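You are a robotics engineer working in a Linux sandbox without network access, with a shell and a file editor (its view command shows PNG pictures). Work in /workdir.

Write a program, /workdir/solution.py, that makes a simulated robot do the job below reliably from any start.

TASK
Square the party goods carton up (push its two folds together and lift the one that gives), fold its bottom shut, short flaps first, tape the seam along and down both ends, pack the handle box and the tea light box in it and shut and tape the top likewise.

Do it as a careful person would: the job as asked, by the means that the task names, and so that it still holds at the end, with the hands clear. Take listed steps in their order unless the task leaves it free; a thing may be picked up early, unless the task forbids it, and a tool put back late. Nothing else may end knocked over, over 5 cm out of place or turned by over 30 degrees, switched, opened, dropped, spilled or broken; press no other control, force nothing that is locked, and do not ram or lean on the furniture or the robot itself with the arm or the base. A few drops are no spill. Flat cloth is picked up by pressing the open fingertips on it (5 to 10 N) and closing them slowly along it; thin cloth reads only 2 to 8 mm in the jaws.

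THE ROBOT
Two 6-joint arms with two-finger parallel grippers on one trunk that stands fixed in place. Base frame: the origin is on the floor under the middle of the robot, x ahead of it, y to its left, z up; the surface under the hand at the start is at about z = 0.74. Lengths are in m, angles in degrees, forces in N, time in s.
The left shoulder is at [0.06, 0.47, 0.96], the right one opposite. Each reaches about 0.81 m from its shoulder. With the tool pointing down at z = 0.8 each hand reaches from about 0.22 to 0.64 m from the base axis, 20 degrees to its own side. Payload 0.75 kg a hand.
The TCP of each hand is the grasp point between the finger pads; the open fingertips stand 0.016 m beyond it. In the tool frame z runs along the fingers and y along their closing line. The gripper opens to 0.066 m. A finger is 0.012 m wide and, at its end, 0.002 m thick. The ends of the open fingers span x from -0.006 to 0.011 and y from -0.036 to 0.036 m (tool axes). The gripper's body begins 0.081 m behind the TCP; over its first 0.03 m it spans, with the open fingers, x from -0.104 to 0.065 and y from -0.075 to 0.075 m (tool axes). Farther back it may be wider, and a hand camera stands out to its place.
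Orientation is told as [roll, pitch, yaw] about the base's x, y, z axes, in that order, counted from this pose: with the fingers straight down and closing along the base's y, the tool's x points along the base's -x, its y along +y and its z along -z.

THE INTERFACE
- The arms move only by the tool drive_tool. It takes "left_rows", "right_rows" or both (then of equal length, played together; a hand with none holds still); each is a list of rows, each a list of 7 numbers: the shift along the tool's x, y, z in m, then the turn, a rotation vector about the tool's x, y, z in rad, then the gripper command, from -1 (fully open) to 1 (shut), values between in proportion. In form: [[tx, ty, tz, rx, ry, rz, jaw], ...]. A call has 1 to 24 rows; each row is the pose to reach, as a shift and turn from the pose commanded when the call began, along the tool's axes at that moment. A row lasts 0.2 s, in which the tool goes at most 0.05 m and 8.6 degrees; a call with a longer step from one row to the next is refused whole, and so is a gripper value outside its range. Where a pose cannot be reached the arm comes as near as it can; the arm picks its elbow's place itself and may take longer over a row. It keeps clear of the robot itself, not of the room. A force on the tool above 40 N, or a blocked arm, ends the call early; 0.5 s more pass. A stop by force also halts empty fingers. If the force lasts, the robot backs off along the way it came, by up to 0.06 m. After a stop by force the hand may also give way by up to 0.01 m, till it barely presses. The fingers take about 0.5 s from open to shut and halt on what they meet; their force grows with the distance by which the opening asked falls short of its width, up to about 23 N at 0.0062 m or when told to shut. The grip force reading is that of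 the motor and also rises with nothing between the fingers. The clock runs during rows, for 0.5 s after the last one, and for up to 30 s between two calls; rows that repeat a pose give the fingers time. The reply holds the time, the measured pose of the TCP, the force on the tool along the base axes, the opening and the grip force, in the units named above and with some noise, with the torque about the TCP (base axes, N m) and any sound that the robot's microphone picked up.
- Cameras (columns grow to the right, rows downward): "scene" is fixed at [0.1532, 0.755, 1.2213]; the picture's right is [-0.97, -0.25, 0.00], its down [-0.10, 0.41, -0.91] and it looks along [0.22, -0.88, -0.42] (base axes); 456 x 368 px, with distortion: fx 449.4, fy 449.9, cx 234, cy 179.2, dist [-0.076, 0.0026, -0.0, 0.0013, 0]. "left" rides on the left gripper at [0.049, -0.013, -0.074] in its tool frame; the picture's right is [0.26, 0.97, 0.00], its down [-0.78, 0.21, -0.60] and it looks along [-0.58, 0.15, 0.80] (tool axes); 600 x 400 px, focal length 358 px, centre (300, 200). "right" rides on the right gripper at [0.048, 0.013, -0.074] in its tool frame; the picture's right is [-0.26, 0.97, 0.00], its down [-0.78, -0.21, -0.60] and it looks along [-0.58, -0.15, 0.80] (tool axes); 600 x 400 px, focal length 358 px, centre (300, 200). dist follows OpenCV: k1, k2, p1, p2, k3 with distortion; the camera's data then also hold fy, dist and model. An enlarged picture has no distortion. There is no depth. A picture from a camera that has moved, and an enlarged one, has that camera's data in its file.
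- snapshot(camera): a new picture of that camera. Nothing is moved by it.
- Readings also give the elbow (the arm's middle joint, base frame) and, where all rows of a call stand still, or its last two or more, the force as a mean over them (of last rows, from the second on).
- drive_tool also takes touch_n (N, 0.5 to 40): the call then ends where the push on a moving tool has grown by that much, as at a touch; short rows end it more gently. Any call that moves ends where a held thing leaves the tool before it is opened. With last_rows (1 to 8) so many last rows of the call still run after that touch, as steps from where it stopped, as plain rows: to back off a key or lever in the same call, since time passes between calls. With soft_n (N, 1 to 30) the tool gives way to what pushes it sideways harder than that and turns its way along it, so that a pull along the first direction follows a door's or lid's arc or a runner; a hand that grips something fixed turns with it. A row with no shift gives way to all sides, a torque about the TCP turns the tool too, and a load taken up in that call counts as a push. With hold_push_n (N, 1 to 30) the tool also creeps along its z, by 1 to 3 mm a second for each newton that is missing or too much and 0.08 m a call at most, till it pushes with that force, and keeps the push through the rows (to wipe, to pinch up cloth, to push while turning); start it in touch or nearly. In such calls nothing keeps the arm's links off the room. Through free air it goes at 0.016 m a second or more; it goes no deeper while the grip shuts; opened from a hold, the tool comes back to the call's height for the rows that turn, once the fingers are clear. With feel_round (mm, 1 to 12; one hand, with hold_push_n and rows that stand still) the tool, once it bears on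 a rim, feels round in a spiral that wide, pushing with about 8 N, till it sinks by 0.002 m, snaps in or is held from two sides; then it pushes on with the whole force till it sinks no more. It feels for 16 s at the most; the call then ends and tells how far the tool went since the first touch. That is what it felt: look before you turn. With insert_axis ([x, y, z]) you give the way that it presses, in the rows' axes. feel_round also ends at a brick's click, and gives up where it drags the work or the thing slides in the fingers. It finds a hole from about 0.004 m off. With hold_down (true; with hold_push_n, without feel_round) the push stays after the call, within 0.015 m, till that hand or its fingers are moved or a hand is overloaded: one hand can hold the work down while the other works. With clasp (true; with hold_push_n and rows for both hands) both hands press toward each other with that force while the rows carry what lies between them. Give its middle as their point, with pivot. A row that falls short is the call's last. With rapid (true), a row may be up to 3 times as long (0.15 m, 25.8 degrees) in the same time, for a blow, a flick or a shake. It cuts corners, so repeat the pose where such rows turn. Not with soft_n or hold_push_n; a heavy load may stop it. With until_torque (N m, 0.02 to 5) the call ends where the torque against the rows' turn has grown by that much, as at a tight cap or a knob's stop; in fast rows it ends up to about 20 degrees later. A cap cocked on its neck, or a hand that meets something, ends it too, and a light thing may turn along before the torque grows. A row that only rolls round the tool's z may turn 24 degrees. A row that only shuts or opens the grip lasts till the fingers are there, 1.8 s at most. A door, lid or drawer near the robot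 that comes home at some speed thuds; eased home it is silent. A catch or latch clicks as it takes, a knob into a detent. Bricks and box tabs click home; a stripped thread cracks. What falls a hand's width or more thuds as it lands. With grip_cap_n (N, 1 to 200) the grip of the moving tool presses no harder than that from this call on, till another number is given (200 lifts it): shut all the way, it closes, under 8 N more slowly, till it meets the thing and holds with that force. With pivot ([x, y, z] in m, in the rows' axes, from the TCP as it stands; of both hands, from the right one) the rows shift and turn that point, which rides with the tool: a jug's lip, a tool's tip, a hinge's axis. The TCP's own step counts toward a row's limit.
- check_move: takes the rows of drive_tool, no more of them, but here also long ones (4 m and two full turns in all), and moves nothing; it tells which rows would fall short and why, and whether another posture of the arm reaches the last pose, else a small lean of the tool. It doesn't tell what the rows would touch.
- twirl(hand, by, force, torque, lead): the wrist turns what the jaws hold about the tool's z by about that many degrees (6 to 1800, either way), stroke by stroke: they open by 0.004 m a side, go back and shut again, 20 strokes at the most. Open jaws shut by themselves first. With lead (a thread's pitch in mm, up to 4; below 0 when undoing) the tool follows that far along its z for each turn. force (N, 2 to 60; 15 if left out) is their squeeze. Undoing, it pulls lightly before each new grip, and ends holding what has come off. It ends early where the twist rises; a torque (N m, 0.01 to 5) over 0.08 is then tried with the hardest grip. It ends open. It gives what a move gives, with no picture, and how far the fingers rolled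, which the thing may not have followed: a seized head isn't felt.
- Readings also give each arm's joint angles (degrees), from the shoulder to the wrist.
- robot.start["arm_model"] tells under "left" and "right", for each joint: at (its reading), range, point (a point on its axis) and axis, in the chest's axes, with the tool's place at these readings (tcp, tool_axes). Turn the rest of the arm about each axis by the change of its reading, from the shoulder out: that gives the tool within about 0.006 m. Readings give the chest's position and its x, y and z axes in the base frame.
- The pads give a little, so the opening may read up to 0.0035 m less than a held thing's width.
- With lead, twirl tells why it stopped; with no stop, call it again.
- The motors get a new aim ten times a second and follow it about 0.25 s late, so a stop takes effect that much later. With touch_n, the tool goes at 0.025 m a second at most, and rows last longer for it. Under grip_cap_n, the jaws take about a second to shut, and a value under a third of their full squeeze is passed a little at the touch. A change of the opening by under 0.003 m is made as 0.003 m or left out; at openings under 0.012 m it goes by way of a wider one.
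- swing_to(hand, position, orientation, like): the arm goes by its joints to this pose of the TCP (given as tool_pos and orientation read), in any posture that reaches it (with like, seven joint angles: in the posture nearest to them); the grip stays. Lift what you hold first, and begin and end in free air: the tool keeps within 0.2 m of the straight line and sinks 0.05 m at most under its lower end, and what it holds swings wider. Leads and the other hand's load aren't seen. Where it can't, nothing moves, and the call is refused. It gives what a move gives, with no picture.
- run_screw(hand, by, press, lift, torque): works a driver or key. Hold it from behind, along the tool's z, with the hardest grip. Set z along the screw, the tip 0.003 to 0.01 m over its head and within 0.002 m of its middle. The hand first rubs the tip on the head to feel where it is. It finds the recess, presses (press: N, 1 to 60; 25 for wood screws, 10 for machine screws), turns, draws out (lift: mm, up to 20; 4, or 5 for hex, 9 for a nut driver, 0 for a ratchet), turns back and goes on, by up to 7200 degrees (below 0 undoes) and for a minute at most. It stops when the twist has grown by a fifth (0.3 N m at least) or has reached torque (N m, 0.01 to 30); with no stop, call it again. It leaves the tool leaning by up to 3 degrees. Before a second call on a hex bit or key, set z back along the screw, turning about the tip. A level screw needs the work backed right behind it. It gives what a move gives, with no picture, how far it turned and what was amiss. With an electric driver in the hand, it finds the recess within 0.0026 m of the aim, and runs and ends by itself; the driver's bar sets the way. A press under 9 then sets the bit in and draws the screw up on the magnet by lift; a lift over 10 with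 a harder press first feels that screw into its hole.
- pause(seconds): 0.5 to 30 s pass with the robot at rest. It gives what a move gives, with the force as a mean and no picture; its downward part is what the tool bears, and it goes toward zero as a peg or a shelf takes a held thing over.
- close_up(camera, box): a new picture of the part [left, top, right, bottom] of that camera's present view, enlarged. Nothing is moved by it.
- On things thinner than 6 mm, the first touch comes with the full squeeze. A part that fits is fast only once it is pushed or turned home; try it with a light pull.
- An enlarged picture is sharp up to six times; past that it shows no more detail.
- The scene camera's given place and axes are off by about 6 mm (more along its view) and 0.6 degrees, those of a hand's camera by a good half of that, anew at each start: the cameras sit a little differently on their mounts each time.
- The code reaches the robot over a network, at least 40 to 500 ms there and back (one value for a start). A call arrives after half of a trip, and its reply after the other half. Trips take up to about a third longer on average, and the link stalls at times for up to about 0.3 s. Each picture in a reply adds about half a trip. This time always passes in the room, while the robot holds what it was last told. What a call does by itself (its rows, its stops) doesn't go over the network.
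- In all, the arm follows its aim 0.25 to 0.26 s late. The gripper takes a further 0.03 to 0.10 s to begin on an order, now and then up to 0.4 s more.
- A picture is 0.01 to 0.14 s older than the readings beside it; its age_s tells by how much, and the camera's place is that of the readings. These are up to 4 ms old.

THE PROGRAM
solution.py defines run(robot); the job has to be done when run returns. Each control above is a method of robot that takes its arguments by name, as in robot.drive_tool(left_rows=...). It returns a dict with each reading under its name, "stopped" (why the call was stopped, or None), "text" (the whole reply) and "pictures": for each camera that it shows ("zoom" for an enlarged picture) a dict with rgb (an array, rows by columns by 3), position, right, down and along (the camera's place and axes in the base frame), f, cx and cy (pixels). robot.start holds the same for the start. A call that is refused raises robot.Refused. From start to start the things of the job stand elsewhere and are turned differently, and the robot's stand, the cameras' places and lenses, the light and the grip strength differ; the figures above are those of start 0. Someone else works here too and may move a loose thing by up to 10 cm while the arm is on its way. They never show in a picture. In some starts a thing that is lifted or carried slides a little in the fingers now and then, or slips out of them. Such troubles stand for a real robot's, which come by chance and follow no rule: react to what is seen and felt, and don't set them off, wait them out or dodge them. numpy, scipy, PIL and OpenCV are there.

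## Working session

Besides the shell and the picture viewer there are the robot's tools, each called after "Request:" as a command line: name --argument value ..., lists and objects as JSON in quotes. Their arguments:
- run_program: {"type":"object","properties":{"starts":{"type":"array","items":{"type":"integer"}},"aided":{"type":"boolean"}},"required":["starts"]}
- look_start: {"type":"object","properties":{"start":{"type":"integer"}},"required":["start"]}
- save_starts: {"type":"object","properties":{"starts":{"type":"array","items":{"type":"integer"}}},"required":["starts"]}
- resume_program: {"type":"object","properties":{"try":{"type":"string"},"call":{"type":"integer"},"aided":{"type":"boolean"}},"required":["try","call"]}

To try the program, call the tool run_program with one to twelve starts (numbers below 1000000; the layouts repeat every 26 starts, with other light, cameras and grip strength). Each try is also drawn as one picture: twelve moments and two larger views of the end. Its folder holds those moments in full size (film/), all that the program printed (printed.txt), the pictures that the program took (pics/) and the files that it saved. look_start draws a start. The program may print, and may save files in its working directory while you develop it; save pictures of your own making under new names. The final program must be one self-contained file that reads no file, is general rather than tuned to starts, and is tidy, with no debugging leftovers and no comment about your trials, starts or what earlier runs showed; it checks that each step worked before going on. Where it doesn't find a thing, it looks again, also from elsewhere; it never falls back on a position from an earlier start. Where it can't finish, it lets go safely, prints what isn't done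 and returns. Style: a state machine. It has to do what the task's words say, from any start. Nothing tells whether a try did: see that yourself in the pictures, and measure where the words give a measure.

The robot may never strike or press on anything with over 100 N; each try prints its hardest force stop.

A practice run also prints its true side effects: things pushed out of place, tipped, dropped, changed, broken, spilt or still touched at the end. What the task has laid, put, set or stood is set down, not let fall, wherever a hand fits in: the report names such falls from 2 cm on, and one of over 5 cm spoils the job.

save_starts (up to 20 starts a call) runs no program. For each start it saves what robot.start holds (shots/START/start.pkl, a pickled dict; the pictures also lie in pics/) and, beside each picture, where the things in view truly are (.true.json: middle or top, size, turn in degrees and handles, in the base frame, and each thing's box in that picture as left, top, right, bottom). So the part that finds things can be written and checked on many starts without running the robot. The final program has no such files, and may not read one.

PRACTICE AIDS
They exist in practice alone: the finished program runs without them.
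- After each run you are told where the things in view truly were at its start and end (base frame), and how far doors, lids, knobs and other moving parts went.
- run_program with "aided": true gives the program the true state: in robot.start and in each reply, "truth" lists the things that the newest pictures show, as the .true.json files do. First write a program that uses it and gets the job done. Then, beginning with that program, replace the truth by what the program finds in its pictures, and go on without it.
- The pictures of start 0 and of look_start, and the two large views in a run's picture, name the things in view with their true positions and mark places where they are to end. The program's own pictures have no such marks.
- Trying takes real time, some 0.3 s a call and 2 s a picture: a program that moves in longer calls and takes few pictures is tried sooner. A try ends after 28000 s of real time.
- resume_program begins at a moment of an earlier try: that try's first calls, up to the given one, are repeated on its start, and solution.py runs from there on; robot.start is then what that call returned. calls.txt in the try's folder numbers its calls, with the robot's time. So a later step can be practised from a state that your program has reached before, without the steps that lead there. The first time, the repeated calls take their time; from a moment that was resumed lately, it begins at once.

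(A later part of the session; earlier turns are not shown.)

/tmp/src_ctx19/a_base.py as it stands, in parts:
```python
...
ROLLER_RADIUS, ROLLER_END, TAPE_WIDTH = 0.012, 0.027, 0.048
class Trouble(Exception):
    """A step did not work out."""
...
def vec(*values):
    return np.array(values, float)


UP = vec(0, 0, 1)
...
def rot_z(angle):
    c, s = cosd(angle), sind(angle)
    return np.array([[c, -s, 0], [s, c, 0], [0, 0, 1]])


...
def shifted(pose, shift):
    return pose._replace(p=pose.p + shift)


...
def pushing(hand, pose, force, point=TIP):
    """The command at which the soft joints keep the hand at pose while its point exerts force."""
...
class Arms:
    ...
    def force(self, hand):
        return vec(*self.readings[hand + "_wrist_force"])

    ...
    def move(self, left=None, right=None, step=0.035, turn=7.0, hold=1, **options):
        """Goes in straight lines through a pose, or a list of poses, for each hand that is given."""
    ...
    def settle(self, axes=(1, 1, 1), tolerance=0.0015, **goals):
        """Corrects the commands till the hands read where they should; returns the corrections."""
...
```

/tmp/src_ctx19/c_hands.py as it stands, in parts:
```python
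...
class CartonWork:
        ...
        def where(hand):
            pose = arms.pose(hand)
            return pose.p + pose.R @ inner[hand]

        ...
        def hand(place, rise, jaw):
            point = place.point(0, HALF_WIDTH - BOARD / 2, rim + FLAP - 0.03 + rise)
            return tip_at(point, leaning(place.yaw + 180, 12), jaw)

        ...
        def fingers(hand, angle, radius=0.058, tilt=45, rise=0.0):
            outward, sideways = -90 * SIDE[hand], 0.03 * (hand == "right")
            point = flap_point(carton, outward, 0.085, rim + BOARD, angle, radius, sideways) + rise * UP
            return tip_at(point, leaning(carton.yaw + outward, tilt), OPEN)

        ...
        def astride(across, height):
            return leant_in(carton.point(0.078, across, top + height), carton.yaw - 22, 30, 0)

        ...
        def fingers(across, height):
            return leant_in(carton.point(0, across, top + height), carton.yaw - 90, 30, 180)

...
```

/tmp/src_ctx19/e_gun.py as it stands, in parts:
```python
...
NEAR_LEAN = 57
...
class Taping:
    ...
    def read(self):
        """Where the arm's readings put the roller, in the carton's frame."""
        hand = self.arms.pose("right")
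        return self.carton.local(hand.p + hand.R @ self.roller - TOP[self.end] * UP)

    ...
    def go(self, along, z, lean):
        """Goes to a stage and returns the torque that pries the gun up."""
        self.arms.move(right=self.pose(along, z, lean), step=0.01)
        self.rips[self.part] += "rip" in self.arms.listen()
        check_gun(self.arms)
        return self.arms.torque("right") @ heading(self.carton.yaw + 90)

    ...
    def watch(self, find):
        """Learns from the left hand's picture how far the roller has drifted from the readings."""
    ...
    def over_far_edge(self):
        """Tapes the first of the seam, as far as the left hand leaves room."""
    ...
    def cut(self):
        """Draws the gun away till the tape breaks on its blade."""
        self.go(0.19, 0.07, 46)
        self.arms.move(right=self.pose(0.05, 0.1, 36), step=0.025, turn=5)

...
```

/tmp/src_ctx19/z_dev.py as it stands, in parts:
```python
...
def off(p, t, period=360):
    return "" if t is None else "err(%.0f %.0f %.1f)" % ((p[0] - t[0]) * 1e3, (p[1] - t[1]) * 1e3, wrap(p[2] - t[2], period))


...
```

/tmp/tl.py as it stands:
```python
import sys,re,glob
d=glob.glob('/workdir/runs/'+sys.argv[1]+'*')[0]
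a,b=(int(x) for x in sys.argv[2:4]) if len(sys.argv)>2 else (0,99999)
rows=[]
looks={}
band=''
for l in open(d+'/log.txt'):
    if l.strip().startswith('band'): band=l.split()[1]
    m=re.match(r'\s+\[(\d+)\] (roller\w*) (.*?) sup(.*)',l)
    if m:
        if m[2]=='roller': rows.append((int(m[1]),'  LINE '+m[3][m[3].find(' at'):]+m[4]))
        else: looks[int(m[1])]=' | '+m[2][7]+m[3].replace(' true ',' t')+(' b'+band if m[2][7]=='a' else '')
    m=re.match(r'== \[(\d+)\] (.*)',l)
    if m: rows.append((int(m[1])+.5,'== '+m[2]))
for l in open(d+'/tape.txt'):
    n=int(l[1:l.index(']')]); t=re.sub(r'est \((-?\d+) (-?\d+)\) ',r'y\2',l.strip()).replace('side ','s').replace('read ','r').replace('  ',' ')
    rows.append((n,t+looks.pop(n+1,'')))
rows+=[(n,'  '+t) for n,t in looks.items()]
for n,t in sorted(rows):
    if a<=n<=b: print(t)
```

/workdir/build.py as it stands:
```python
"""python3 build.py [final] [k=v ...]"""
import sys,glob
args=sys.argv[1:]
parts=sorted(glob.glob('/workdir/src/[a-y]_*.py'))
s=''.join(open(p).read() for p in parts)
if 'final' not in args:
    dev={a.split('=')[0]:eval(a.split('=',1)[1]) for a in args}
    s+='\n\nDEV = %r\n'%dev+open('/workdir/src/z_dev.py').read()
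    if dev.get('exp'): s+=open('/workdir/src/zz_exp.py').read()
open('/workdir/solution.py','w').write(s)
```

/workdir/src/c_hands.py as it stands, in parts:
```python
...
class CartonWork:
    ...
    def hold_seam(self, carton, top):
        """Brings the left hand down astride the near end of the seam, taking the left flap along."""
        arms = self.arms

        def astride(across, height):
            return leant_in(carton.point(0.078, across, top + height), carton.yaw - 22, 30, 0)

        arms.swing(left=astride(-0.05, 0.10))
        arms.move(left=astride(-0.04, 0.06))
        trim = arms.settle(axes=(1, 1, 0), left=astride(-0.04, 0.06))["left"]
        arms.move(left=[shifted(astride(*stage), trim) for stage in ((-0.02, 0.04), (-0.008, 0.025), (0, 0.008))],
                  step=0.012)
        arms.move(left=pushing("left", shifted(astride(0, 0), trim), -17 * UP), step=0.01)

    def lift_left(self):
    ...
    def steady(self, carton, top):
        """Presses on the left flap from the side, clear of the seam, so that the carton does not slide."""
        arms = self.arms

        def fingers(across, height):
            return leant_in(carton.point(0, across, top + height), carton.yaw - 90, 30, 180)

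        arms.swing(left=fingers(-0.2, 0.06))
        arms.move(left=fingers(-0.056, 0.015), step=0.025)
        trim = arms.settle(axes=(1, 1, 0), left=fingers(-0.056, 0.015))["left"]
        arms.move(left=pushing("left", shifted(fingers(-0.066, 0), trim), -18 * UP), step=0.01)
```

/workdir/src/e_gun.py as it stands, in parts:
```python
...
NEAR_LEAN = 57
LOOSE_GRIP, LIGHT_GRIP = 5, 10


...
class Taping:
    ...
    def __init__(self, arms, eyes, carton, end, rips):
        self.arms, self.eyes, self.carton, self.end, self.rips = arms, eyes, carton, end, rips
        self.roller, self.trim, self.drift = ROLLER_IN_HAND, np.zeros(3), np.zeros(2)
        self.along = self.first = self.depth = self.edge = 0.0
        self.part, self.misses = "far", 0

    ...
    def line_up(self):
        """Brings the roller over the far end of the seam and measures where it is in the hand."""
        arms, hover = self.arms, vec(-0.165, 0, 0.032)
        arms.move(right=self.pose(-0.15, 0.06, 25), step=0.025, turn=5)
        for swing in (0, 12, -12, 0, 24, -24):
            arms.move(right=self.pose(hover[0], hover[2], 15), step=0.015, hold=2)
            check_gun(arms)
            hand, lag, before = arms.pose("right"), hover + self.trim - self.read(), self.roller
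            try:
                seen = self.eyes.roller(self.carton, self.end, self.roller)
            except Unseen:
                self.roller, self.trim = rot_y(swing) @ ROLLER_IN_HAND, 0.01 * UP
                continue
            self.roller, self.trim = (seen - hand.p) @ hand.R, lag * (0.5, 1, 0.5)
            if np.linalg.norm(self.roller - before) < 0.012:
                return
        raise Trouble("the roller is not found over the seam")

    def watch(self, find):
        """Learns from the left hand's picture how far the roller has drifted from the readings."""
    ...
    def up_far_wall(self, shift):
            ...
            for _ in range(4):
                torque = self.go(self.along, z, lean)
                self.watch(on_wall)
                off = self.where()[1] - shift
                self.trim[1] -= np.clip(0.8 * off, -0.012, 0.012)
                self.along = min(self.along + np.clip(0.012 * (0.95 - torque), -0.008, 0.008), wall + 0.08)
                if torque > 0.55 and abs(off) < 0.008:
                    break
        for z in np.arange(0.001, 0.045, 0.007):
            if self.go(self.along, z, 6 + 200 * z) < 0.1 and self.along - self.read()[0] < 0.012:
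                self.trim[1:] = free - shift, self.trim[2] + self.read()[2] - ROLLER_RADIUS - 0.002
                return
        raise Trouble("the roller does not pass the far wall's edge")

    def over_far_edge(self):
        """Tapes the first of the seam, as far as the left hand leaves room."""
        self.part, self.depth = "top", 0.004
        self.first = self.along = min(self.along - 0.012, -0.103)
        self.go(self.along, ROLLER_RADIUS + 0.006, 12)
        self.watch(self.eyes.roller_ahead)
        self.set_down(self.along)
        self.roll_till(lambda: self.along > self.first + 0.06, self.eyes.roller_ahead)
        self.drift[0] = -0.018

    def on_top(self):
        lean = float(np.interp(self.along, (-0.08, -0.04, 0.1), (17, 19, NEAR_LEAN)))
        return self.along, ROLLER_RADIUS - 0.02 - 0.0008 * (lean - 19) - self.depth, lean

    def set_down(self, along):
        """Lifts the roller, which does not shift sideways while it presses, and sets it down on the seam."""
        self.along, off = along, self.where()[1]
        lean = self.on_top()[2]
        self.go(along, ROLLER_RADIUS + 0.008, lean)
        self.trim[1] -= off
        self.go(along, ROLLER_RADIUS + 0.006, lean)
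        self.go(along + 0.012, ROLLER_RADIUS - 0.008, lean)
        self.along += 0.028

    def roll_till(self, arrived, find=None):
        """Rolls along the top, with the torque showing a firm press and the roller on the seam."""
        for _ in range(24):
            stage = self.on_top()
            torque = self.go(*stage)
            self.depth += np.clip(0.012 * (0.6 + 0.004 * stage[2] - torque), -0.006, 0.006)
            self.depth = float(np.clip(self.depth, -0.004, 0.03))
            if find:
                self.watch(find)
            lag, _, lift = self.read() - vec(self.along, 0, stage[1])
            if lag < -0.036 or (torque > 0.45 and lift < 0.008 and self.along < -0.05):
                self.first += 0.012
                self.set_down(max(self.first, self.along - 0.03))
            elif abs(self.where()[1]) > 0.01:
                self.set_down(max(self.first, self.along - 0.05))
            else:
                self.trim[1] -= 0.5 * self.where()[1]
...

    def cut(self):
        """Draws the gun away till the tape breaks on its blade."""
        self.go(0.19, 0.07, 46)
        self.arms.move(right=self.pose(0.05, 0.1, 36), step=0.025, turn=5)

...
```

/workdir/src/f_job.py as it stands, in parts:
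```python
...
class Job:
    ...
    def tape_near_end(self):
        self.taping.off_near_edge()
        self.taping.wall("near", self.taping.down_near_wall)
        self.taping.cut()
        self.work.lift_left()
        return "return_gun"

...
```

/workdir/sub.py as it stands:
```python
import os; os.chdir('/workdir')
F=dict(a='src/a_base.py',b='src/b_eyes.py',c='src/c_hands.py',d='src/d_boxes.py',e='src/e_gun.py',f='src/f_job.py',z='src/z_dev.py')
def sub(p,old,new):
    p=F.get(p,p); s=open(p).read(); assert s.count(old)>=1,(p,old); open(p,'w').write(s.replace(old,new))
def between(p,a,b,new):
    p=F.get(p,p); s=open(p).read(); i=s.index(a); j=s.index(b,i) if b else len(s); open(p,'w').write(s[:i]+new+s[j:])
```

```bash
cd /workdir && python3 - <<'E'
from sub import *
sub('e','''        self.along = self.first = self.depth = self.edge = 0.0
''','''        self.along = self.first = self.depth = self.wall_at = self.edge_at = 0.0
''')
sub('e','''            self.roller, self.trim = (seen - hand.p) @ hand.R, lag * (0.5, 1, 0.5)
            if np.linalg.norm(self.roller - before) < 0.012:
                return
''','''            self.roller, self.trim = (seen - hand.p) @ hand.R, lag * (0.5, 1, 0.5)
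            change = hand.R @ (self.roller - before) @ rot_z(self.carton.yaw)
            if np.linalg.norm(change / (0.025, 0.012, 0.018)) < 1:
                self.roller = 0.7 * self.roller + 0.3 * before
                return
''')
sub('e','''        for z in np.arange(0.001, 0.045, 0.007):
            if self.go(self.along, z, 6 + 200 * z) < 0.1 and self.along - self.read()[0] < 0.012:
                self.trim[1:] = free - shift, self.trim[2] + self.read()[2] - ROLLER_RADIUS - 0.002
                return
''','''        self.wall_at = self.read()[0]
        for z in np.arange(0.001, 0.052, 0.007):
            if self.go(self.along, z, 6 + 200 * z) < 0.1 and self.along - self.read()[0] < 0.012:
                self.trim[1], self.edge_at = free - shift, self.read()[2]
                return
''')
between('e','    def over_far_edge(self):','    def cut(self):','''    def over_far_edge(self):
        """Tapes the first of the seam, as far as the left hand leaves room."""
        self.part, self.depth = "top", 0.004
        self.trim[2] += np.clip(0.6 * (self.edge_at - ROLLER_RADIUS - 0.001), -0.008, 0.008)
        self.first = float(np.clip(self.wall_at + 0.005, -0.115, LAST_START))
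        self.go(self.first, ROLLER_RADIUS + 0.008, 12)
        self.watch(self.eyes.roller_ahead)
        self.set_down(self.first)
        self.roll_till(lambda: self.along >= LEFT_HAND_AT, self.eyes.roller_ahead, LEFT_HAND_AT)
        self.drift[0] = -0.022

    def on_top(self):
        lean = float(np.interp(self.along, (-0.08, -0.04, 0.1), (17, 19, NEAR_LEAN)))
        return self.along, np.interp(lean, (19, 40, NEAR_LEAN), (-0.008, -0.024, -0.027)) - self.depth, lean

    def set_down(self, along):
        """Lifts the roller, which does not shift sideways while it presses, and sets it down on the seam."""
        self.along, off = along, self.where()[1]
        lean = self.on_top()[2]
        self.go(along, ROLLER_RADIUS + 0.01, lean)
        self.trim[1] -= off
        self.go(along, ROLLER_RADIUS + 0.008, lean)
        self.go(along + 0.016, ROLLER_RADIUS - 0.008, lean)
        self.along += 0.03

    def roll_till(self, arrived, find=None, limit=0.2):
        """Rolls along the top, with the torque showing a firm press and the roller on the seam."""
        for _ in range(24):
            self.along = min(self.along, limit)
            stage = self.on_top()
            torque = self.go(*stage)
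            self.depth += np.clip(0.012 * (0.6 + 0.006 * stage[2] - torque), -0.006, 0.006)
            self.depth = float(np.clip(self.depth, -0.006, 0.03))
            if find:
                self.watch(find)
            lag, _, lift = self.read() - vec(self.along, 0, stage[1])
            if lag < -0.036 or (torque > 0.45 and lift < 0.008 and self.along < -0.05):
                self.first = min(self.first + 0.012, LAST_START)
                self.set_down(min(max(self.first, self.along - 0.03), limit - 0.03))
            elif abs(self.where()[1]) > 0.01:
                self.set_down(max(self.first, self.along - 0.05))
            else:
                self.trim[1] -= 0.5 * self.where()[1]
                if torque > 0.25 and arrived():
                    return
                self.along += 0.017 * (torque > 0.25)
        raise Trouble("the roller does not get along the seam")

    def roll_to(self, goal, find=None):
        self.along += 0.017
        self.roll_till(lambda: self.where()[0] > goal, find)

    def off_near_edge(self):
        """Rolls on till the gun drops off the near edge, which draws the tape down the wall."""
        for _ in range(10):
            self.along += 0.008
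            if self.go(*self.on_top()) < -0.1:
                return
        raise Trouble("the roller does not come to the carton's near edge")

    def up_near_wall(self, shift):
        """Presses the tape on low down, gently so that the carton stays, and rolls up till the roller leaves the wall."""
        self.go(self.along, -0.04, NEAR_LEAN)
        self.trim[1] -= self.where()[1] - 0.008 - shift
        for along in self.along - np.arange(0.014, 0.1, 0.008):
            self.go(along, -0.04, NEAR_LEAN)
            if self.read()[0] - along > 0.014:
                break
        else:
            raise Trouble("the roller does not meet the near wall")
        wall = self.read()[0]
        for z in np.arange(-0.052, 0.035, 0.012):
            torque = self.go(max(self.read()[0], wall - 0.008) - 0.023, z, NEAR_LEAN)
            if self.rips["near"] >= 3 and z > 0 or self.read()[0] < wall - 0.018 or torque > -0.6:
                break
        self.along = wall + 0.03
        self.go(self.along, z, NEAR_LEAN)

''')
sub('e','''LOOSE_GRIP, LIGHT_GRIP = 5, 10
''','''LEFT_HAND_AT, LAST_START = -0.041, -0.076
LOOSE_GRIP, LIGHT_GRIP = 5, 10
''')
sub('f','self.taping.down_near_wall','self.taping.up_near_wall')
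sub('c','''        arms.move(left=pushing("left", shifted(astride(0, 0), trim), -17 * UP), step=0.01)
''','''        self.bear_down(shifted(astride(0, 0), trim))

    def bear_down(self, pose):
        """Presses the left hand on the carton's top, whose height is felt since the readings may be off."""
        for rise in (0.014, 0.007, 0):
            self.arms.move(left=pushing("left", shifted(pose, rise * UP), -18 * UP), step=0.01)
            if self.arms.force("left")[2] > 20:
                break
''')
sub('c','''        arms.move(left=fingers(-0.056, 0.015), step=0.025)
        trim = arms.settle(axes=(1, 1, 0), left=fingers(-0.056, 0.015))["left"]
        arms.move(left=pushing("left", shifted(fingers(-0.066, 0), trim), -18 * UP), step=0.01)
''','''        arms.move(left=fingers(-0.06, 0.026), step=0.025)
        trim = arms.settle(axes=(1, 1, 0), tolerance=0.003, left=fingers(-0.06, 0.026))["left"]
        self.bear_down(shifted(fingers(-0.066, 0), trim))
''')
E
grep -h "hold_seam" runs/132*/trace.txt | cut -c1-110 | tail -24; python3 build.py "resume=('132_start26',226)" "until='turn_over'" "roller='scene'"
```

```text
[305] hold_seam:1236 l (294 -73 1023) d(-0 -1 -27) F(2 -6 -1) w66   
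[306] hold_seam:1237 l (293 -81 999) d(1 1 -11) F(2 -8 4) w66   
[307] hold_seam:1238 l (293 -81 998) d(2 1 -11) F(4 -8 4) w66   
[308] hold_seam:1239 l (283 -118 956) d(1 3 -2) F(-3 13 4) w66   
[309] hold_seam:1241 l (281 -125 953) d(2 -9 39) F(1 -4 24) w66   
[341] hold_seam:1236 l (293 -76 1038) d(-0 1 -11) F(-4 13 -6) w66   
[342] hold_seam:1237 l (292 -85 1005) d(0 1 -5) F(-0 -2 5) w66   
[343] hold_seam:1239 l (285 -123 956) d(-0 3 -2) F(-4 14 6) w66   
[344] hold_seam:1241 l (284 -132 953) d(1 -10 40) F(3 -13 27) w66   
[464] hold_seam:1236 l (292 -83 1040) d(-1 0 -10) F(-5 15 -5) w66   
[465] hold_seam:1237 l (291 -92 1005) d(-0 1 -5) F(0 -3 3) w66   
[466] hold_seam:1239 l (286 -131 956) d(2 1 -1) F(0 -2 7) w66   
[467] hold_seam:1241 l (285 -134 955) d(3 -6 41) F(-4 15 22) w65   
[196] hold_seam:1236 l (308 -62 1028) d(1 -2 -21) F(4 -7 -0) w66   
[197] hold_seam:1237 l (306 -69 1004) d(2 1 -5) F(-0 3 0) w66   
[198] hold_seam:1238 l (304 -69 1004) d(2 1 -6) F(-0 1 1) w66   
[199] hold_seam:1239 l (295 -105 957) d(2 3 -1) F(-3 9 4) w66   
[200] hold_seam:1241 l (293 -111 950) d(3 -8 36) F(-1 -3 27) w66   
[599] hold_seam:1236 l (334 -41 950) d(-0 2 -22) F(4 -12 0) w66   
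[600] hold_seam:1237 l (333 -50 926) d(1 3 -5) F(1 -2 4) w66   
[601] hold_seam:1238 l (331 -50 922) d(-0 5 -10) F(-4 9 -1) w66   
[602] hold_seam:1238 l (332 -52 921) d(-0 5 -10) F(-4 11 -1) w66   
[603] hold_seam:1239 l (325 -88 873) d(3 8 -6) F(-5 13 5) w66   
[604] hold_seam:1241 l (325 -90 867) d(7 -3 29) F(-6 12 28) w66   
```

Request:
resume_program --try "132_start26" --call 226 --aided true

```text
start 26: the program ran to its end; ended at 527 s after 192 calls; force stops 0; side effects: none; picture: runs/133_start26/film.png
truly, at the start (base frame, m): handle box middle [0.27, 0.193, 0.759], turned -99.0 degrees; party goods carton inside top [0.222, -0.15, 0.828], turned -64.0 degrees; tea light box middle [0.443, 0.113, 0.758], turned -46.0 degrees; party goods carton back top flap middle [0.438, -0.233, 0.752], turned to 0.0 degrees (shut 90.0, open 0.0); party goods carton back wall middle [0.345, -0.279, 0.752], turned to 178.0 degrees (shut 90.0, open 0.0); party goods carton front top flap middle [0.364, -0.08, 0.742], turned to 0.0 degrees (shut 90.0, open 0.0); party goods carton back bottom flap middle [0.252, -0.324, 0.752], turned to 0.0 degrees (shut 90.0, open 0.0); party goods carton left top flap middle [0.345, -0.051, 0.749], turned to 0.0 degrees (shut 90.0, open 0.0); party goods carton left wall middle [0.255, -0.094, 0.749], turned to 2.0 degrees (shut 90.0, open 0.0); carton leaflet middle [0.694, -0.292, 0.873], turned -97.0 degrees; party goods carton front bottom flap middle [0.177, -0.172, 0.742], turned to 0.0 degrees (shut 90.0, open 0.0); party goods carton left bottom flap middle [0.165, -0.138, 0.749], turned to 0.0 degrees (shut 90.0, open 0.0); blue tape gun middle [0.374, -0.638, 0.769], turned 13.0 degrees
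truly, at the end (base frame, m): party goods carton middle [0.363, -0.243, 0.886], turned -3.0 degrees; handle box middle [0.549, 0.21, 0.759], turned 3.0 degrees; party goods carton inside top [0.368, -0.156, 0.941], turned -3.0 degrees; tea light box middle [0.366, 0.211, 0.758], turned 3.0 degrees; party goods carton back bottom flap middle [0.374, -0.112, 0.947], turned to 90.3 degrees (shut 90.0, open 0.0); party goods carton right bottom flap middle [0.448, -0.16, 0.942], turned to 91.7 degrees (shut 90.0, open 0.0); party goods carton back wall middle [0.376, -0.069, 0.886], turned to 91.4 degrees (shut 90.0, open 0.0); party goods carton left bottom flap middle [0.291, -0.152, 0.942], turned to 91.1 degrees (shut 90.0, open 0.0); party goods carton front bottom flap middle [0.365, -0.199, 0.947], turned to 90.1 degrees (shut 90.0, open 0.0); party goods carton right wall middle [0.491, -0.163, 0.886], turned to 88.6 degrees (shut 90.0, open 0.0); party goods carton left wall middle [0.248, -0.149, 0.886], turned to 88.6 degrees (shut 90.0, open 0.0); party goods carton back top flap middle [0.376, -0.071, 0.783], turned to 1.9 degrees (shut 90.0, open 0.0); party goods carton right top flap middle [0.491, -0.163, 0.787], turned to 0.0 degrees (shut 90.0, open 0.0)
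truly, parts that move: party goods carton back top flap turns from 90 (shut) to 0 (open) degrees: 0 at the start, -11.2 to 4.5 on the way, 1.9 at the end; party goods carton back wall turns from 90 (shut) to 0 (open) degrees: 178 at the start, 46.3 to 178 on the way, 91.4 at the end; party goods carton front top flap turns from 90 (shut) to 0 (open) degrees: 0 at the start, -1.7 to 13.3 on the way, 0.7 at the end; party goods carton back bottom flap turns from 90 (shut) to 0 (open) degrees: 0 at the start, -4.5 to 90.4 on the way, 90.3 at the end; party goods carton left top flap turns from 90 (shut) to 0 (open) degrees: 0 at the start, 0 to 0 on the way, 0 at the end; party goods carton left wall turns from 90 (shut) to 0 (open) degrees: 2 at the start, 2 to 133.7 on the way, 88.6 at the end; party goods carton front bottom flap turns from 90 (shut) to 0 (open) degrees: 0 at the start, -2.6 to 90.3 on the way, 90.1 at the end; party goods carton left bottom flap turns from 90 (shut) to 0 (open) degrees: 0 at the start, -0.1 to 163.5 on the way, 91.1 at the end
rips {'far': 4, 'top': 10, 'near': 3}
END bottom turn_over ['pack the handle box', 'pack the tea light box', 'fold the top shut', 'tape the top']
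```

```bash
cd /workdir && python3 /tmp/tl.py 133_start26 | cut -c1-150 | sed 's/ C([^)]*)//' ; grep steady runs/133_start26/trace.txt runs/133_start26/trace.txt -h | head -5 | cut -c1-100;  grep bear_down runs/133_start26/trace.txt | cut -c1-100
```

```text
== bottom tape_far_end t=379
  LINE  at (-174 -20 979) hand (68 21 221) 0.55 0.60 0.60 0.92
  LINE  at (-155 -1 983) hand (66 28 216) 0.60 0.62 0.60 0.87
[235] (-166 25 11) s-2 r(-164 -0 23) y-0true*(-162 -1 19) lean 12 F(5 5 -8) T-0.20 w21.7
[238] (-156 -54 3) s-2 r(-155 -2 -53) y-2true*(-152 -1 -58) lean 2 F(-1 0 -0) T-0.26 w21.7 | a(-155 -2) t(-152 -1) b1.52
[242] (-102 -54 -5) s-12 r(-119 1 -54) y0true*(-136 -0 -61) lean 2 F(8 10 -13) T0.99 w22.0 rip | a(-136 -1) t(-136 -0) b1.54
[246] (-102 -38 -3) s-12 r(-118 2 -51) y-0true*(-138 -0 -57) lean 3 F(-5 -0 -7) T0.80 w22.0 | a(-136 -1) t(-139 -0) b1.51
[250] (-100 -22 0) s-10 r(-118 2 -35) y-2true*(-137 1 -40) lean 5 F(-14 -9 1) T0.73 w22.0 rip | a(-136 -4) t(-137 1) b1.41
[254] (-97 -9 3) s-8 r(-116 5 -20) y0true*(-136 2 -23) lean 8 F(-18 -12 6) T0.57 w22.3 | a(-136 -1) t(-136 2) b1.49
[258] (-93 1 6) s-7 r(-112 7 -10) y1true*(-134 3 -12) lean 12 F(-16 -12 6) T0.63 w22.3 rip
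[261] (-93 8 8) s-7 r(-111 7 -1) y1true*(-135 2 -2) lean 14 F(-14 -10 7) T0.53 w22.3
[264] (-93 15 9) s-7 r(-104 1 6) y-5true*(-130 -3 7) lean 15 F(-10 -9 2) T0.45 w22.3 rip
[267] (-93 22 10) s-7 r(-94 -6 15) y-12true*(-103 -7 11) lean 12 F(-8 -11 8) T-0.13 w21.7
[270] (-111 20 12) s1 r(-107 -4 15) y-10true*(-115 -7 11) lean 13 F(-7 -11 9) T-0.38 w21.7 | a(-107 -3) t(-115 -7) b1.50
[274] (-111 22 17) s1 r(-108 -2 14) y-0true*(-116 -6 12) lean 18 F(-7 -11 6) T-0.37 w21.7
[277] (-111 20 17) s4 r(-108 -0 14) y1true*(-116 -7 12) lean 18 F(-7 -11 6) T-0.25 w21.7
[280] (-95 4 17) s4 r(-105 3 13) y4true*(-111 -1 11) lean 20 F(-5 -6 10) T0.33 w21.7
[283] (-81 -12 17) s4 r(-94 2 8) y4true*(-110 -0 11) lean 23 F(-3 -4 14) T0.61 w22.0 | a(-94 1) t(-110 -0) b1.28
[287] (-64 -13 18) s3 r(-81 4 3) y2true*(-106 -1 12) lean 27 F(-4 -5 12) T0.93 w22.6 | a(-81 -1) t(-106 -1) b1.37
[291] (-47 -10 19) s4 r(-61 2 3) y-2true*(-86 -3 11) lean 28 F(-4 -6 8) T0.93 w22.6 rip | a(-61 -2) t(-86 -3) b1.36
[295] (-41 -8 19) s5 r(-52 5 3) y0true*(-77 -1 11) lean 28 F(-5 -6 8) T0.56 w22.6 rip | a(-52 -0) b1.34
== bottom tape_seam t=413
   | o(-73 6) t(-75 1)
[302] (-24 -13 23) s5 r(-38 5 1) y6true*(-58 -1 10) lean 32 F(-3 -6 10) T0.84 w22.6 | o(-59 5) t(-58 -1)
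[306] (-7 -15 28) s3 r(-22 1 -1) y1true*(-40 -7 11) lean 37 F(-2 -6 8) T1.04 w22.6 rip | o(-39 -0) t(-40 -7)
[310] (10 -16 33) s3 r(-3 1 -1) y0true*(-20 -7 12) lean 41 F(-1 -5 7) T0.95 w22.6 rip | o(-17 -1) t(-20 -7)
[314] (27 -17 37) s3 r(16 1 -2) y-1true*(3 -9 11) lean 45 F(-2 -1 6) T0.80 w22.6 rip | o(4 -2) t(3 -9)
[318] (44 -20 42) s4 r(31 1 -2) y-2true*(19 -8 12) lean 50 F(-2 -1 6) T1.01 w22.6 | o(22 -2) t(19 -8)
[322] (61 -19 46) s5 r(50 2 -2) y-1true*(41 -6 11) lean 54 F(-1 -2 7) T1.00 w22.6 rip | o(43 -1) t(41 -6)
[331] (78 -20 51) s6 r(67 4 -2) y1true*(60 -5 12) lean 59 F(-3 -0 7) T1.11 w22.6 rip
[334] (95 -21 56) s5 r(80 5 -3) y2true*(75 -5 12) lean 64 F(-5 4 4) T1.46 w22.6 rip
[337] (112 -21 57) s4 r(97 3 -3) y0true*(93 -8 11) lean 65 F(-6 6 3) T1.50 w22.6 rip
== bottom tape_near_end t=448
[340] (120 -21 57) s4 r(106 2 -3) y-1true*(102 -7 11) lean 65 F(-7 6 4) T1.58 w22.6
[343] (128 -21 57) s4 r(114 2 -3) y-1true*(110 -9 11) lean 65 F(-7 5 5) T1.52 w22.9 rip
[346] (136 -21 57) s4 r(124 1 -3) y-2true*(120 -9 10) lean 65 F(-6 4 2) T1.44 w22.9
[349] (144 -21 57) s4 r(141 7 -23) y4true*(157 -6 -45) lean 52 F(-4 5 -4) T-0.27 w22.3
[352] (144 -40 57) s4 r(143 4 -40) y1true*(160 -8 -63) lean 51 F(1 0 -1) T-0.24 w22.3
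[355] (130 -40 57) s11 r(128 13 -46) y10true*(146 2 -72) lean 51 F(6 -6 -5) T-0.38 w22.3
[358] (122 -40 57) s11 r(120 15 -47) y12true*(138 4 -71) lean 51 F(6 -7 -5) T-0.49 w22.3
[361] (114 -40 57) s11 r(119 13 -48) y11true*(137 1 -74) lean 51 F(10 -6 -5) T-0.81 w22.3
[364] (106 -40 57) s11 r(115 11 -49) y9true*(138 -1 -79) lean 49 F(11 -6 -6) T-1.01 w22.9
[367] (98 -40 57) s11 r(114 10 -52) y8true*(138 -4 -83) lean 48 F(13 -5 -5) T-1.33 w22.6
[370] (91 -52 57) s11 r(107 9 -62) y6true*(135 -13 -92) lean 48 F(11 -5 -3) T-1.40 w22.6
[373] (84 -40 57) s11 r(102 9 -56) y7true*(136 -18 -86) lean 47 F(10 -5 -8) T-1.80 w22.6
[376] (83 -28 57) s11 r(100 11 -46) y8true*(135 -16 -74) lean 48 F(8 -1 -11) T-1.92 w22.9
[379] (83 -16 57) s11 r(100 10 -35) y7true*(135 -17 -64) lean 48 F(8 -1 -10) T-1.95 w22.9
[382] (83 -4 57) s11 r(101 10 -23) y7true*(136 -17 -52) lean 47 F(8 -1 -10) T-1.97 w22.9 snap, rip
[385] (83 8 57) s11 r(101 11 -11) y8true*(134 -17 -37) lean 49 F(7 -1 -10) T-1.97 w22.9 rip
[388] (83 20 57) s11 r(101 9 1) y6true*(135 -18 -27) lean 48 F(7 -1 -9) T-1.90 w22.9
[391] (83 32 57) s11 r(102 8 13) y5true*(134 -20 -13) lean 49 F(7 -1 -10) T-1.81 w22.9 rip
[394] (144 32 57) s11 r(141 13 30) y10true*(174 -17 2) lean 50 F(-4 5 -6) T-0.49 w22.6
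[397] (190 70 46) s11 r(190 13 69) y10true*(225 -21 46) lean 40 F(-4 6 -8) T-0.41 w22.6 snap
== bottom return_gun t=481
== bottom check_gun_home t=507
== bottom check_tape t=511
== bottom turn_over t=527
[324] steady:1271 l (391 43 1017) d(1 -0 7) F(-0 -1 2) w66   
[325] steady:1272 l (366 -95 977) d(-1 0 1) F(-8 11 -1) w66   
[324] steady:1271 l (391 43 1017) d(1 -0 7) F(-0 -1 2) w66   
[325] steady:1272 l (366 -95 977) d(-1 0 1) F(-8 11 -1) w66   
[326] bear_down:1249 l (367 -91 948) d(-0 -6 23) F(-3 4 11) w66   
[327] bear_down:1249 l (367 -91 948) d(0 -7 29) F(3 -4 18) w65   
[328] bear_down:1249 l (367 -93 947) d(-0 -9 36) F(2 -2 21) w65   
```

```bash
cd /workdir && python3 - <<'E'
from sub import *
between('e','    def up_near_wall(self, shift):','    def cut(self):','''    def up_near_wall(self, shift):
        """Presses the tape on low down, gently so that the carton stays, and rolls up till the roller leaves the wall."""
        self.go(self.along, -0.02, NEAR_LEAN)
        self.trim[1] -= self.where()[1] - 0.008 - shift
        for along in self.along - np.arange(0.014, 0.1, 0.007):
            self.go(along, -0.02, NEAR_LEAN)
            if self.read()[0] - along > 0.011:
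                break
        else:
            raise Trouble("the roller does not meet the near wall")
        wall = self.read()[0]
        for z in (-0.02, -0.034, *np.arange(-0.016, 0.05, 0.012)):
            torque = self.go(wall - 0.021, z, NEAR_LEAN)
            if z > 0 and (self.rips["near"] >= 3 or torque > -0.7):
                break
        self.along = wall + 0.03
        self.go(self.along, z, NEAR_LEAN)

''')
E
python3 build.py troubles=6; grep -n "finger has landed\|is not seen" runs/132_start{47,39,48}/log.txt | cut -c1-170; cat src/d_boxes.py
```

```text
runs/132_start47/log.txt:14:   !! ('a finger has landed on the tea light box',) [('make_room', 1832), ('park', 1850), ('pick', 1339)]
runs/132_start47/log.txt:15:make_room: a finger has landed on the tea light box
runs/132_start47/log.txt:26:   !! ('a finger has landed on the tea light box',) [('make_room', 1832), ('park', 1850), ('pick', 1339)]
runs/132_start47/log.txt:27:make_room: a finger has landed on the tea light box
runs/132_start39/log.txt:127:pack: the handle box is not seen
runs/132_start48/log.txt:142:pack: the tea light box is not seen


# ---------------------------------------------------------------------------- handling the boxes

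Grasp = namedtuple("Grasp", "flip pitch roll skew offset")
PACKING_PITCH, PACKING_LEAN, DOUBT = 18, 22, 0.012
ANY_GRASP = sorted((Grasp(*choice) for choice in itertools.product(
    (0, 180), range(-40, 51, 10), range(-20, 21, 10), range(-20, 21, 10), (0, 0.02, -0.02, 0.04, -0.04))),
    key=lambda grasp: abs(grasp.pitch - 10) + 3 * abs(grasp.roll) + 4 * abs(grasp.skew) + 700 * abs(grasp.offset))
PACKING_GRASPS = [Grasp(flip, PACKING_PITCH, 0, 0, 0) for flip in (0, 180)]


def grasp_pose(name, place, grasp, rise=0.0, jaw=OPEN):
    """The hand at a box or over it; a hand that is pitched far stands back, so that its camera sees the box."""
    frame = rot_z(place.yaw + grasp.flip + grasp.skew) @ rot_x(grasp.roll)
    point = place.point(grasp.offset, 0, TABLE + BOX_SIZES[name][2] - 0.01)
    back = max(0.0, rise - 0.03) * sind(max(0, grasp.pitch - 5))
    return Pose(point + frame @ vec(-back, 0, rise), frame @ rot_y(-grasp.pitch) @ TOOL_DOWN, jaw)


def clear_of_robot(pose):
    """Whether the gripper's body stays off the plate that the robot stands on."""
    body = pose.p + np.array(list(itertools.product((-0.104, 0.065), (-0.075, 0.075), (-0.081, -0.111)))) @ pose.R.T
    return not np.any((body[:, 0] < 0.18) & (body[:, 2] < 0.84))


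def can_grasp(name, place, grasp, doubt=0.0):
    """Whether the left hand can take the box, even if it lies by doubt off its place and is turned a little."""
    if BOX_SIZES[name][1] / cosd(grasp.skew) + 0.012 * abs(sind(grasp.skew)) > 0.058:
        return False
    offsets = [(0, 0, 0)] + [doubt * vec(*heading(angle)[:2], turn) for angle in range(0, 360, 90)
                             for turn in (-300, 300) if doubt]
    paths = ([grasp_pose(name, Place(*(vec(*place) + offset)), grasp, rise) for rise in (0.1, 0)] for offset in offsets)
    return all(within_reach("left", *path) and clear_of_robot(path[-1]) for path in paths)


def packing_grasp(name, place, doubt=0.0):
    return next((grasp for grasp in PACKING_GRASPS if can_grasp(name, place, grasp, doubt)), None)


def gap_between(outline, other):
    """The clear distance between two rectangles, below zero where they overlap."""
    gaps = []
    for one, two in ((outline, other), (other, outline)):
        for corner, neighbour in zip(one, np.roll(one, 1, axis=0)):
            gaps.append(((two - corner) @ unit(corner - neighbour)).min())
    return max(gaps)


class BoxWork:
    """The moves that the left hand makes with the boxes."""

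    def __init__(self, arms, eyes):
        self.arms, self.eyes = arms, eyes
        self.name = self.taken_from = self.height = None

    def pick(self, name, place, grasp):
        """Takes a box, looking again on the way down, and notes the height that the hand reads at the grip."""
        arms = self.arms
        arms.swing(left=grasp_pose(name, place, grasp, 0.12))
        for rise in (0.12, 0.04):
            for _ in range(3):
                arms.move(left=grasp_pose(name, place, grasp, rise))
                trim = arms.settle(left=grasp_pose(name, place, grasp, rise))["left"]
                before, place = place, self.eyes.box_below(name, place)
                if posture("left", grasp_pose(name, place, grasp)) is None:
                    raise Trouble(f"the {name} has moved out of reach")
                if before.distance(place) < 0.015:
                    break
        for rise in (0.03, 0):
            arms.move(left=shifted(grasp_pose(name, place, grasp, rise), trim), step=0.012)
            if rise:
                trim = arms.settle(left=grasp_pose(name, place, grasp, rise))["left"]
        if arms.pose("left").p[2] > grasp_pose(name, place, grasp).p[2] + 0.012:
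            raise Trouble(f"a finger has landed on the {name}")
        arms.grip("left", SHUT, hold=5, grip_cap_n=14)
        self.name, self.taken_from, self.height = name, (place, grasp), arms.pose("left").p[2]
        arms.move(left=shifted(grasp_pose(name, place, grasp, 0.1, SHUT), trim), step=0.02)
        self.check_grip()

    def holds(self):
        return self.name is not None and 0.03 < self.arms.width("left") < BOX_SIZES[self.name][1] + 0.006

    def check_grip(self):
        if not self.holds():
            raise Dropped(f"the {self.name} is not in the hand")

    def release(self, jaw=OPEN):
        self.arms.grip("left", jaw)
        self.name = None

    def put(self, place, grasp):
        """Sets the held box down on the table."""
        arms, name = self.arms, self.name
        arms.swing(left=grasp_pose(name, place, grasp, 0.1, SHUT), step=0.025, turn=6)
        arms.move(left=grasp_pose(name, place, grasp, 0.025, SHUT), step=0.02)
        self.check_grip()
        arms.move(left=shifted(arms.command["left"], (self.height - 0.005 - arms.pose("left").p[2]) * UP), step=0.008)
        self.release()
        arms.move(left=grasp_pose(name, place, grasp, 0.12), step=0.025)

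    def set_down(self):
        """Puts a box that is still in the hand back where it was taken."""
        if self.holds():
            place, grasp = self.taken_from
            hand = self.arms.pose("left", SHUT)
            if hand.p[1] < place.y - 0.05:
                hand = shifted(hand, max(0, RIM_UPRIGHT + FLAP + 0.06 - hand.p[2]) * UP)
                self.arms.move(left=[hand, shifted(hand, vec(0, place.y - hand.p[1], 0))], step=0.02)
            self.put(place, grasp)
        self.name = None

    def pack(self, carton, lean):
        """Lowers the held box into the carton and sets it down with the hand at lean, which takes it to one side.

        The gripper's body is nearly as wide as the carton, so its ends pass the flaps' edges one after the other.
        """
        arms, width = self.arms, BOX_SIZES[self.name][1]
        brim, floor = RIM_UPRIGHT + FLAP, self.height + 2 * BOARD + width / 2 * abs(sind(lean))
        ajar = jaw_for(min(width + 0.012, 0.066))

        def at(z, lean=PACKING_LEAN, across=0.0, jaw=SHUT):
            for more in range(10):
                axes = rot_z(carton.yaw + 180) @ rot_x(lean) @ rot_y(-PACKING_PITCH - more) @ TOOL_DOWN
                pose = Pose(vec(*(carton.point(0.018, across) + 0.09 * axes[:, 2])[:2], z), axes, jaw)
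                if stretch("left", pose) < 0.59:
                    break
            return pose

        def lower(*path):
            arms.move(left=[shifted(pose, trim) for pose in path], step=0.012)
            lag = arms.pose("left").p[2] - path[-1].p[2]
            print("pack lag", round(lag, 4))
            if lag > 0.025:
                raise Trouble("the hand does not get into the carton")
            trim[2] -= np.clip(lag, -0.008, 0.008)

        over = at(brim + 0.06, across=0.018)
        arms.swing(left=shifted(over, 0.29 * heading(carton.yaw)), step=0.025, turn=6)
        arms.move(left=over, step=0.025)
        trim = arms.settle(left=over)["left"]
        self.check_grip()
        lower(at(brim, across=0.018), at(brim - 0.025, across=-0.018))
        lower(at(brim - 0.068, across=-0.018))
        lower(at(brim - 0.072, across=0.018), at(brim - 0.118, across=0.018))
        lower(at(brim - 0.12), at(brim - 0.12, lean), at(floor + 0.025, lean))
        arms.move(left=shifted(arms.command["left"], (floor - 0.008 - arms.pose("left").p[2]) * UP), step=0.008)
        print("pack", self.name, arms.pose("left").p[2] - floor, carton.local(arms.pose("left").p))
        if arms.pose("left").p[2] > floor + 0.016:
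            raise Trouble(f"the {self.name} does not come down on the carton's floor")
        self.release(ajar)
        arms.move(left=[shifted(at(brim - 0.11, side, jaw=ajar), trim) for side in (lean, PACKING_LEAN)]
                  + [at(brim + 0.06, jaw=OPEN)], step=0.02)

    def look_into(self, carton):
        sight, camera = unit(vec(-0.47, 0.12, 0.88)), vec(0.049, -0.013, -0.074)
        axes = leaning(carton.yaw, 32, 180)
        self.arms.swing(left=Pose(carton.point(z=TABLE) - axes @ (0.4 * sight + camera), axes, OPEN))
```

```bash
cd /workdir && sed -n 1,40p runs/132_start47/log.txt | cut -c1-190; grep "pick" runs/132_start47/trace.txt | head -40 | cut -c1-100; sed -n 120,134p runs/132_start39/log.txt | cut -c1-190; sed -n 136,148p runs/132_start48/log.txt | cut -c1-190
```

```text
== [0] bottom survey t=0
   [3] gun (575 -582 22.5) sup 0.74
== [3] bottom make_room t=3
   [7] boxes h(529 255 -52.9)err(2 -1 -0.9) t(661 88 22.2)err(7 -14 -0.8) sup 0.93 0.72
park handle box Place(x=np.float64(0.5287068525899095), y=np.float64(0.2547221776059265), yaw=np.float64(-52.88663614791925)) Grasp(flip=0, pitch=10, roll=0, skew=0, offset=0) Place(x=0.365,
   [12] box_below h(524 247 -49.8)err(-3 -9 2.2) sup 0.96 0.96
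   [18] box_below h(528 254 -49.6)err(1 -2 2.4) sup 0.96 0.96
== [28] bottom make_room t=50
   [32] boxes h(378 216 -2.8)err(9 -16 -0.8) t(661 88 22.2)err(7 -14 -0.8) sup 0.83 0.70
park tea light box Place(x=np.float64(0.6605754392423171), y=np.float64(0.08806849744273508), yaw=np.float64(22.211320835677448)) Grasp(flip=0, pitch=40, roll=-20, skew=-20, offset=-0.04) Pl
   [39] box_below t(675 106 25.8)err(21 4 2.8) sup 0.82 0.81
   [43] box_below t(674 106 26.1)err(20 4 3.1) sup 0.82 0.82
   [47] box_below t(660 110 24.7)err(6 8 1.7) sup 0.97 0.97
   !! ('a finger has landed on the tea light box',) [('make_room', 1832), ('park', 1850), ('pick', 1339)]
make_room: a finger has landed on the tea light box
== [53] bottom recover t=89
   left [0.6281 0.0961 0.7851] [37.6, 57.8, 0.0, 59.5, -35.0, 26.1, 76.1] [-8.4, 7.5, 5.4] 0.0659
   right [ 0.3426 -0.1606  1.087 ] [43.3, 3.4, 0.0, 82.0, 9.2, 82.5, -36.8] [-0.6, -0.1, 0.4] 0.0659
== [60] bottom make_room t=103
   [64] boxes h(378 216 -2.8)err(9 -16 -0.8) t(659 91 17.0)err(9 -14 0.0) sup 0.83 0.69
park tea light box Place(x=np.float64(0.6585033535676538), y=np.float64(0.0914319302873183), yaw=np.float64(17.02899949755382)) Grasp(flip=0, pitch=40, roll=-20, skew=-10, offset=-0.04) Plac
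   [68] box_below t(669 117 20.1)err(19 12 3.1) sup 0.94 0.94
   [73] box_below t(670 109 20.6)err(20 4 3.6) sup 0.89 0.87
   [76] box_below t(651 111 19.2)err(1 6 2.2) sup 0.97 0.97
   [81] box_below t(646 115 15.5)err(0 6 2.5) sup 0.97 0.97
   !! ('a finger has landed on the tea light box',) [('make_room', 1832), ('park', 1850), ('pick', 1339)]
make_room: a finger has landed on the tea light box
== [84] bottom recover t=138
   left [0.6091 0.1054 0.7817] [38.1, 54.0, 0.0, 67.9, -40.8, 23.2, 84.1] [-7.0, 5.9, 4.5] 0.0659
   right [ 0.3422 -0.1606  1.0805] [43.3, 4.1, 0.0, 82.2, 9.1, 82.8, -37.1] [-1.1, -0.7, 0.0] 0.0659
== [91] bottom make_room t=152
   [95] boxes h(378 215 -2.8)err(9 -17 -0.8) t(652 98 10.6)err(7 -12 -0.4) sup 0.83 0.74
park tea light box Place(x=np.float64(0.65213294817097), y=np.float64(0.09845765212838767), yaw=np.float64(10.628161190929532)) Grasp(flip=0, pitch=40, roll=-20, skew=0, offset=-0.02) Place(
   [100] box_below t(649 117 12.3)err(4 7 1.3) sup 0.96 0.97
   [105] box_below t(662 118 14.5)err(17 8 3.5) sup 0.92 0.93
   [108] box_below t(647 116 13.0)err(2 6 2.0) sup 0.96 0.96
   [113] box_below t(640 115 12.4)err(2 5 2.4) sup 0.97 0.97
== [126] bottom make_room t=209
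   [130] boxes h(380 215 -2.9)err(11 -17 -0.9) t(552 212 -0.2)err(6 -11 0.8) sup 0.83 0.84
== [130] bottom place_blank t=214
[8] pick:1324 l (520 266 867) d(-4 5 -5) F(-8 3 0) w66   
[9] pick:1327 l (520 265 867) d(-4 4 -5) F(-6 2 2) w66   
[10] pick:1328 l (525 263 871) d(-2 6 -5) F(-9 4 -0) w66   
[11] pick:1328 l (525 261 872) d(-2 6 -5) F(-9 4 -1) w66   
[13] pick:1327 l (525 253 790) d(2 5 -1) F(2 -1 3) w66   
[14] pick:1328 l (522 248 790) d(1 5 -3) F(-0 1 2) w66   
[15] pick:1328 l (522 248 790) d(0 4 -5) F(-2 1 2) w66   
[16] pick:1328 l (521 249 790) d(-2 5 -7) F(-8 4 0) w66   
[17] pick:1328 l (523 248 793) d(-3 4 -6) F(-9 4 1) w66   
[19] pick:1335 l (526 255 784) d(-3 6 -5) F(-7 3 3) w66   
[20] pick:1337 l (527 255 781) d(-3 7 -5) F(-8 3 2) w66   
[21] pick:1335 l (530 254 754) d(-1 6 -3) F(-5 2 3) w66   
[22] pick:1340 l (530 254 754) d(-1 6 -3) F(-4 1 4) w54   
[23] pick:1342 l (521 257 835) d(-6 5 -22) F(0 -0 -7) w54   
[33] pick:1324 l (575 114 855) d(-4 7 -10) F(-6 5 3) w66   
[34] pick:1327 l (575 113 855) d(-3 6 -10) F(-6 6 2) w66   
[35] pick:1328 l (580 108 866) d(-1 6 -10) F(-8 6 1) w66   
[36] pick:1328 l (580 108 866) d(0 6 -9) F(-4 5 1) w66   
[37] pick:1328 l (580 107 866) d(2 6 -9) F(2 -3 1) w66   
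[38] pick:1328 l (578 108 863) d(2 6 -11) F(5 -4 1) w66   
[40] pick:1327 l (590 125 857) d(-1 5 -8) F(-4 3 2) w66   
[41] pick:1328 l (592 123 864) d(-0 6 -10) F(-8 7 1) w66   
[42] pick:1328 l (592 121 865) d(-0 6 -10) F(-8 7 2) w66   
[44] pick:1327 l (636 103 781) d(-3 6 -9) F(-9 8 3) w66   
[45] pick:1328 l (641 101 790) d(-1 8 -9) F(-10 8 2) w66   
[46] pick:1328 l (640 97 789) d(-0 8 -10) F(-4 4 2) w66   
[48] pick:1335 l (633 100 774) d(1 8 -16) F(6 -6 -1) w66   
[49] pick:1337 l (627 101 769) d(-3 9 -28) F(10 -8 -6) w66   
[50] pick:1337 l (627 100 775) d(-6 9 -33) F(0 0 -6) w66   
[51] pick:1337 l (631 98 783) d(-6 7 -31) F(-1 1 -4) w66   
[52] pick:1337 l (633 99 784) d(-4 6 -27) F(11 -10 -6) w66   
[53] pick:1335 l (636 92 772) d(-1 9 -11) F(-8 8 5) w66   
[65] pick:1324 l (567 114 855) d(-6 4 -11) F(-7 6 2) w66   
[66] pick:1327 l (567 114 855) d(-5 4 -11) F(-5 6 2) w66   
[67] pick:1328 l (572 109 865) d(-5 2 -11) F(-8 7 1) w66   
[69] pick:1327 l (580 134 853) d(-3 2 -12) F(5 -4 0) w66   
[70] pick:1328 l (579 134 854) d(-6 5 -23) F(-3 3 -3) w66   
[71] pick:1328 l (582 132 863) d(-6 5 -25) F(-2 2 -4) w66   
[72] pick:1328 l (582 131 864) d(-5 5 -26) F(-1 1 -4) w66   
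[74] pick:1327 l (627 107 778) d(-6 3 -12) F(-8 7 3) w66   
== [358] top turn_back t=624
   [362] standing (361 -34 89.9) skew 2 short [3. 2.] long [0. 2.] | lw=88 sup 0.88
== [362] top pack t=627
   [366] standing (361 -34 89.9) skew 2 short [3. 2.] long [-0.  2.] | lw=88 sup 0.89
   [369] boxes h(362 305 -5.0)err(0 -7 1.0) sup 0.96
   [373] box_below h(356 305 -1.4)err(-6 -7 4.6) sup 0.96 0.96
   [376] box_below UNSEEN sup 0.47 0.14
pack: the handle box is not seen
== [376] top recover t=645
   left [0.3581 0.3051 0.8084] [24.7, 24.6, 0.0, 109.6, 8.1, 62.0, -161.8] [1.3, 0.4, 3.6] 0.066
   right [ 0.2536 -0.3348  1.1563] [23.8, -26.7, 0.0, 98.4, 13.3, 99.6, -53.1] [0.1, -0.3, 0.6] 0.0656
== [383] top check_packed t=658
      colour area 0.0
   [386] packed False sup 
== [386] top pack t=664
   [448] packed True sup 
== [448] top pack t=922
   [453] standing (373 -40 93.2) skew 2 short [2. 8.] long [-3.  2.] | lw=88 sup 0.87
   [456] boxes UNSEEN sup 0.18
   [459] boxes UNSEEN sup 0.24
   [462] boxes UNSEEN sup 0.21
pack: the tea light box is not seen
== [462] top recover t=946
   left [0.5469 0.4611 1.0591] [-4.9, 28.2, 0.0, 51.0, 15.0, 101.8, -91.5] [-12.4, -0.5, -5.0] 0.066
   right [ 0.2604 -0.3408  1.1532] [22.5, -26.2, 0.0, 98.5, 12.5, 99.3, -54.7] [0.5, 0.3, -0.1] 0.0658
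== [465] top check_packed t=955
      colour area 0.0
   [468] packed False sup 
```

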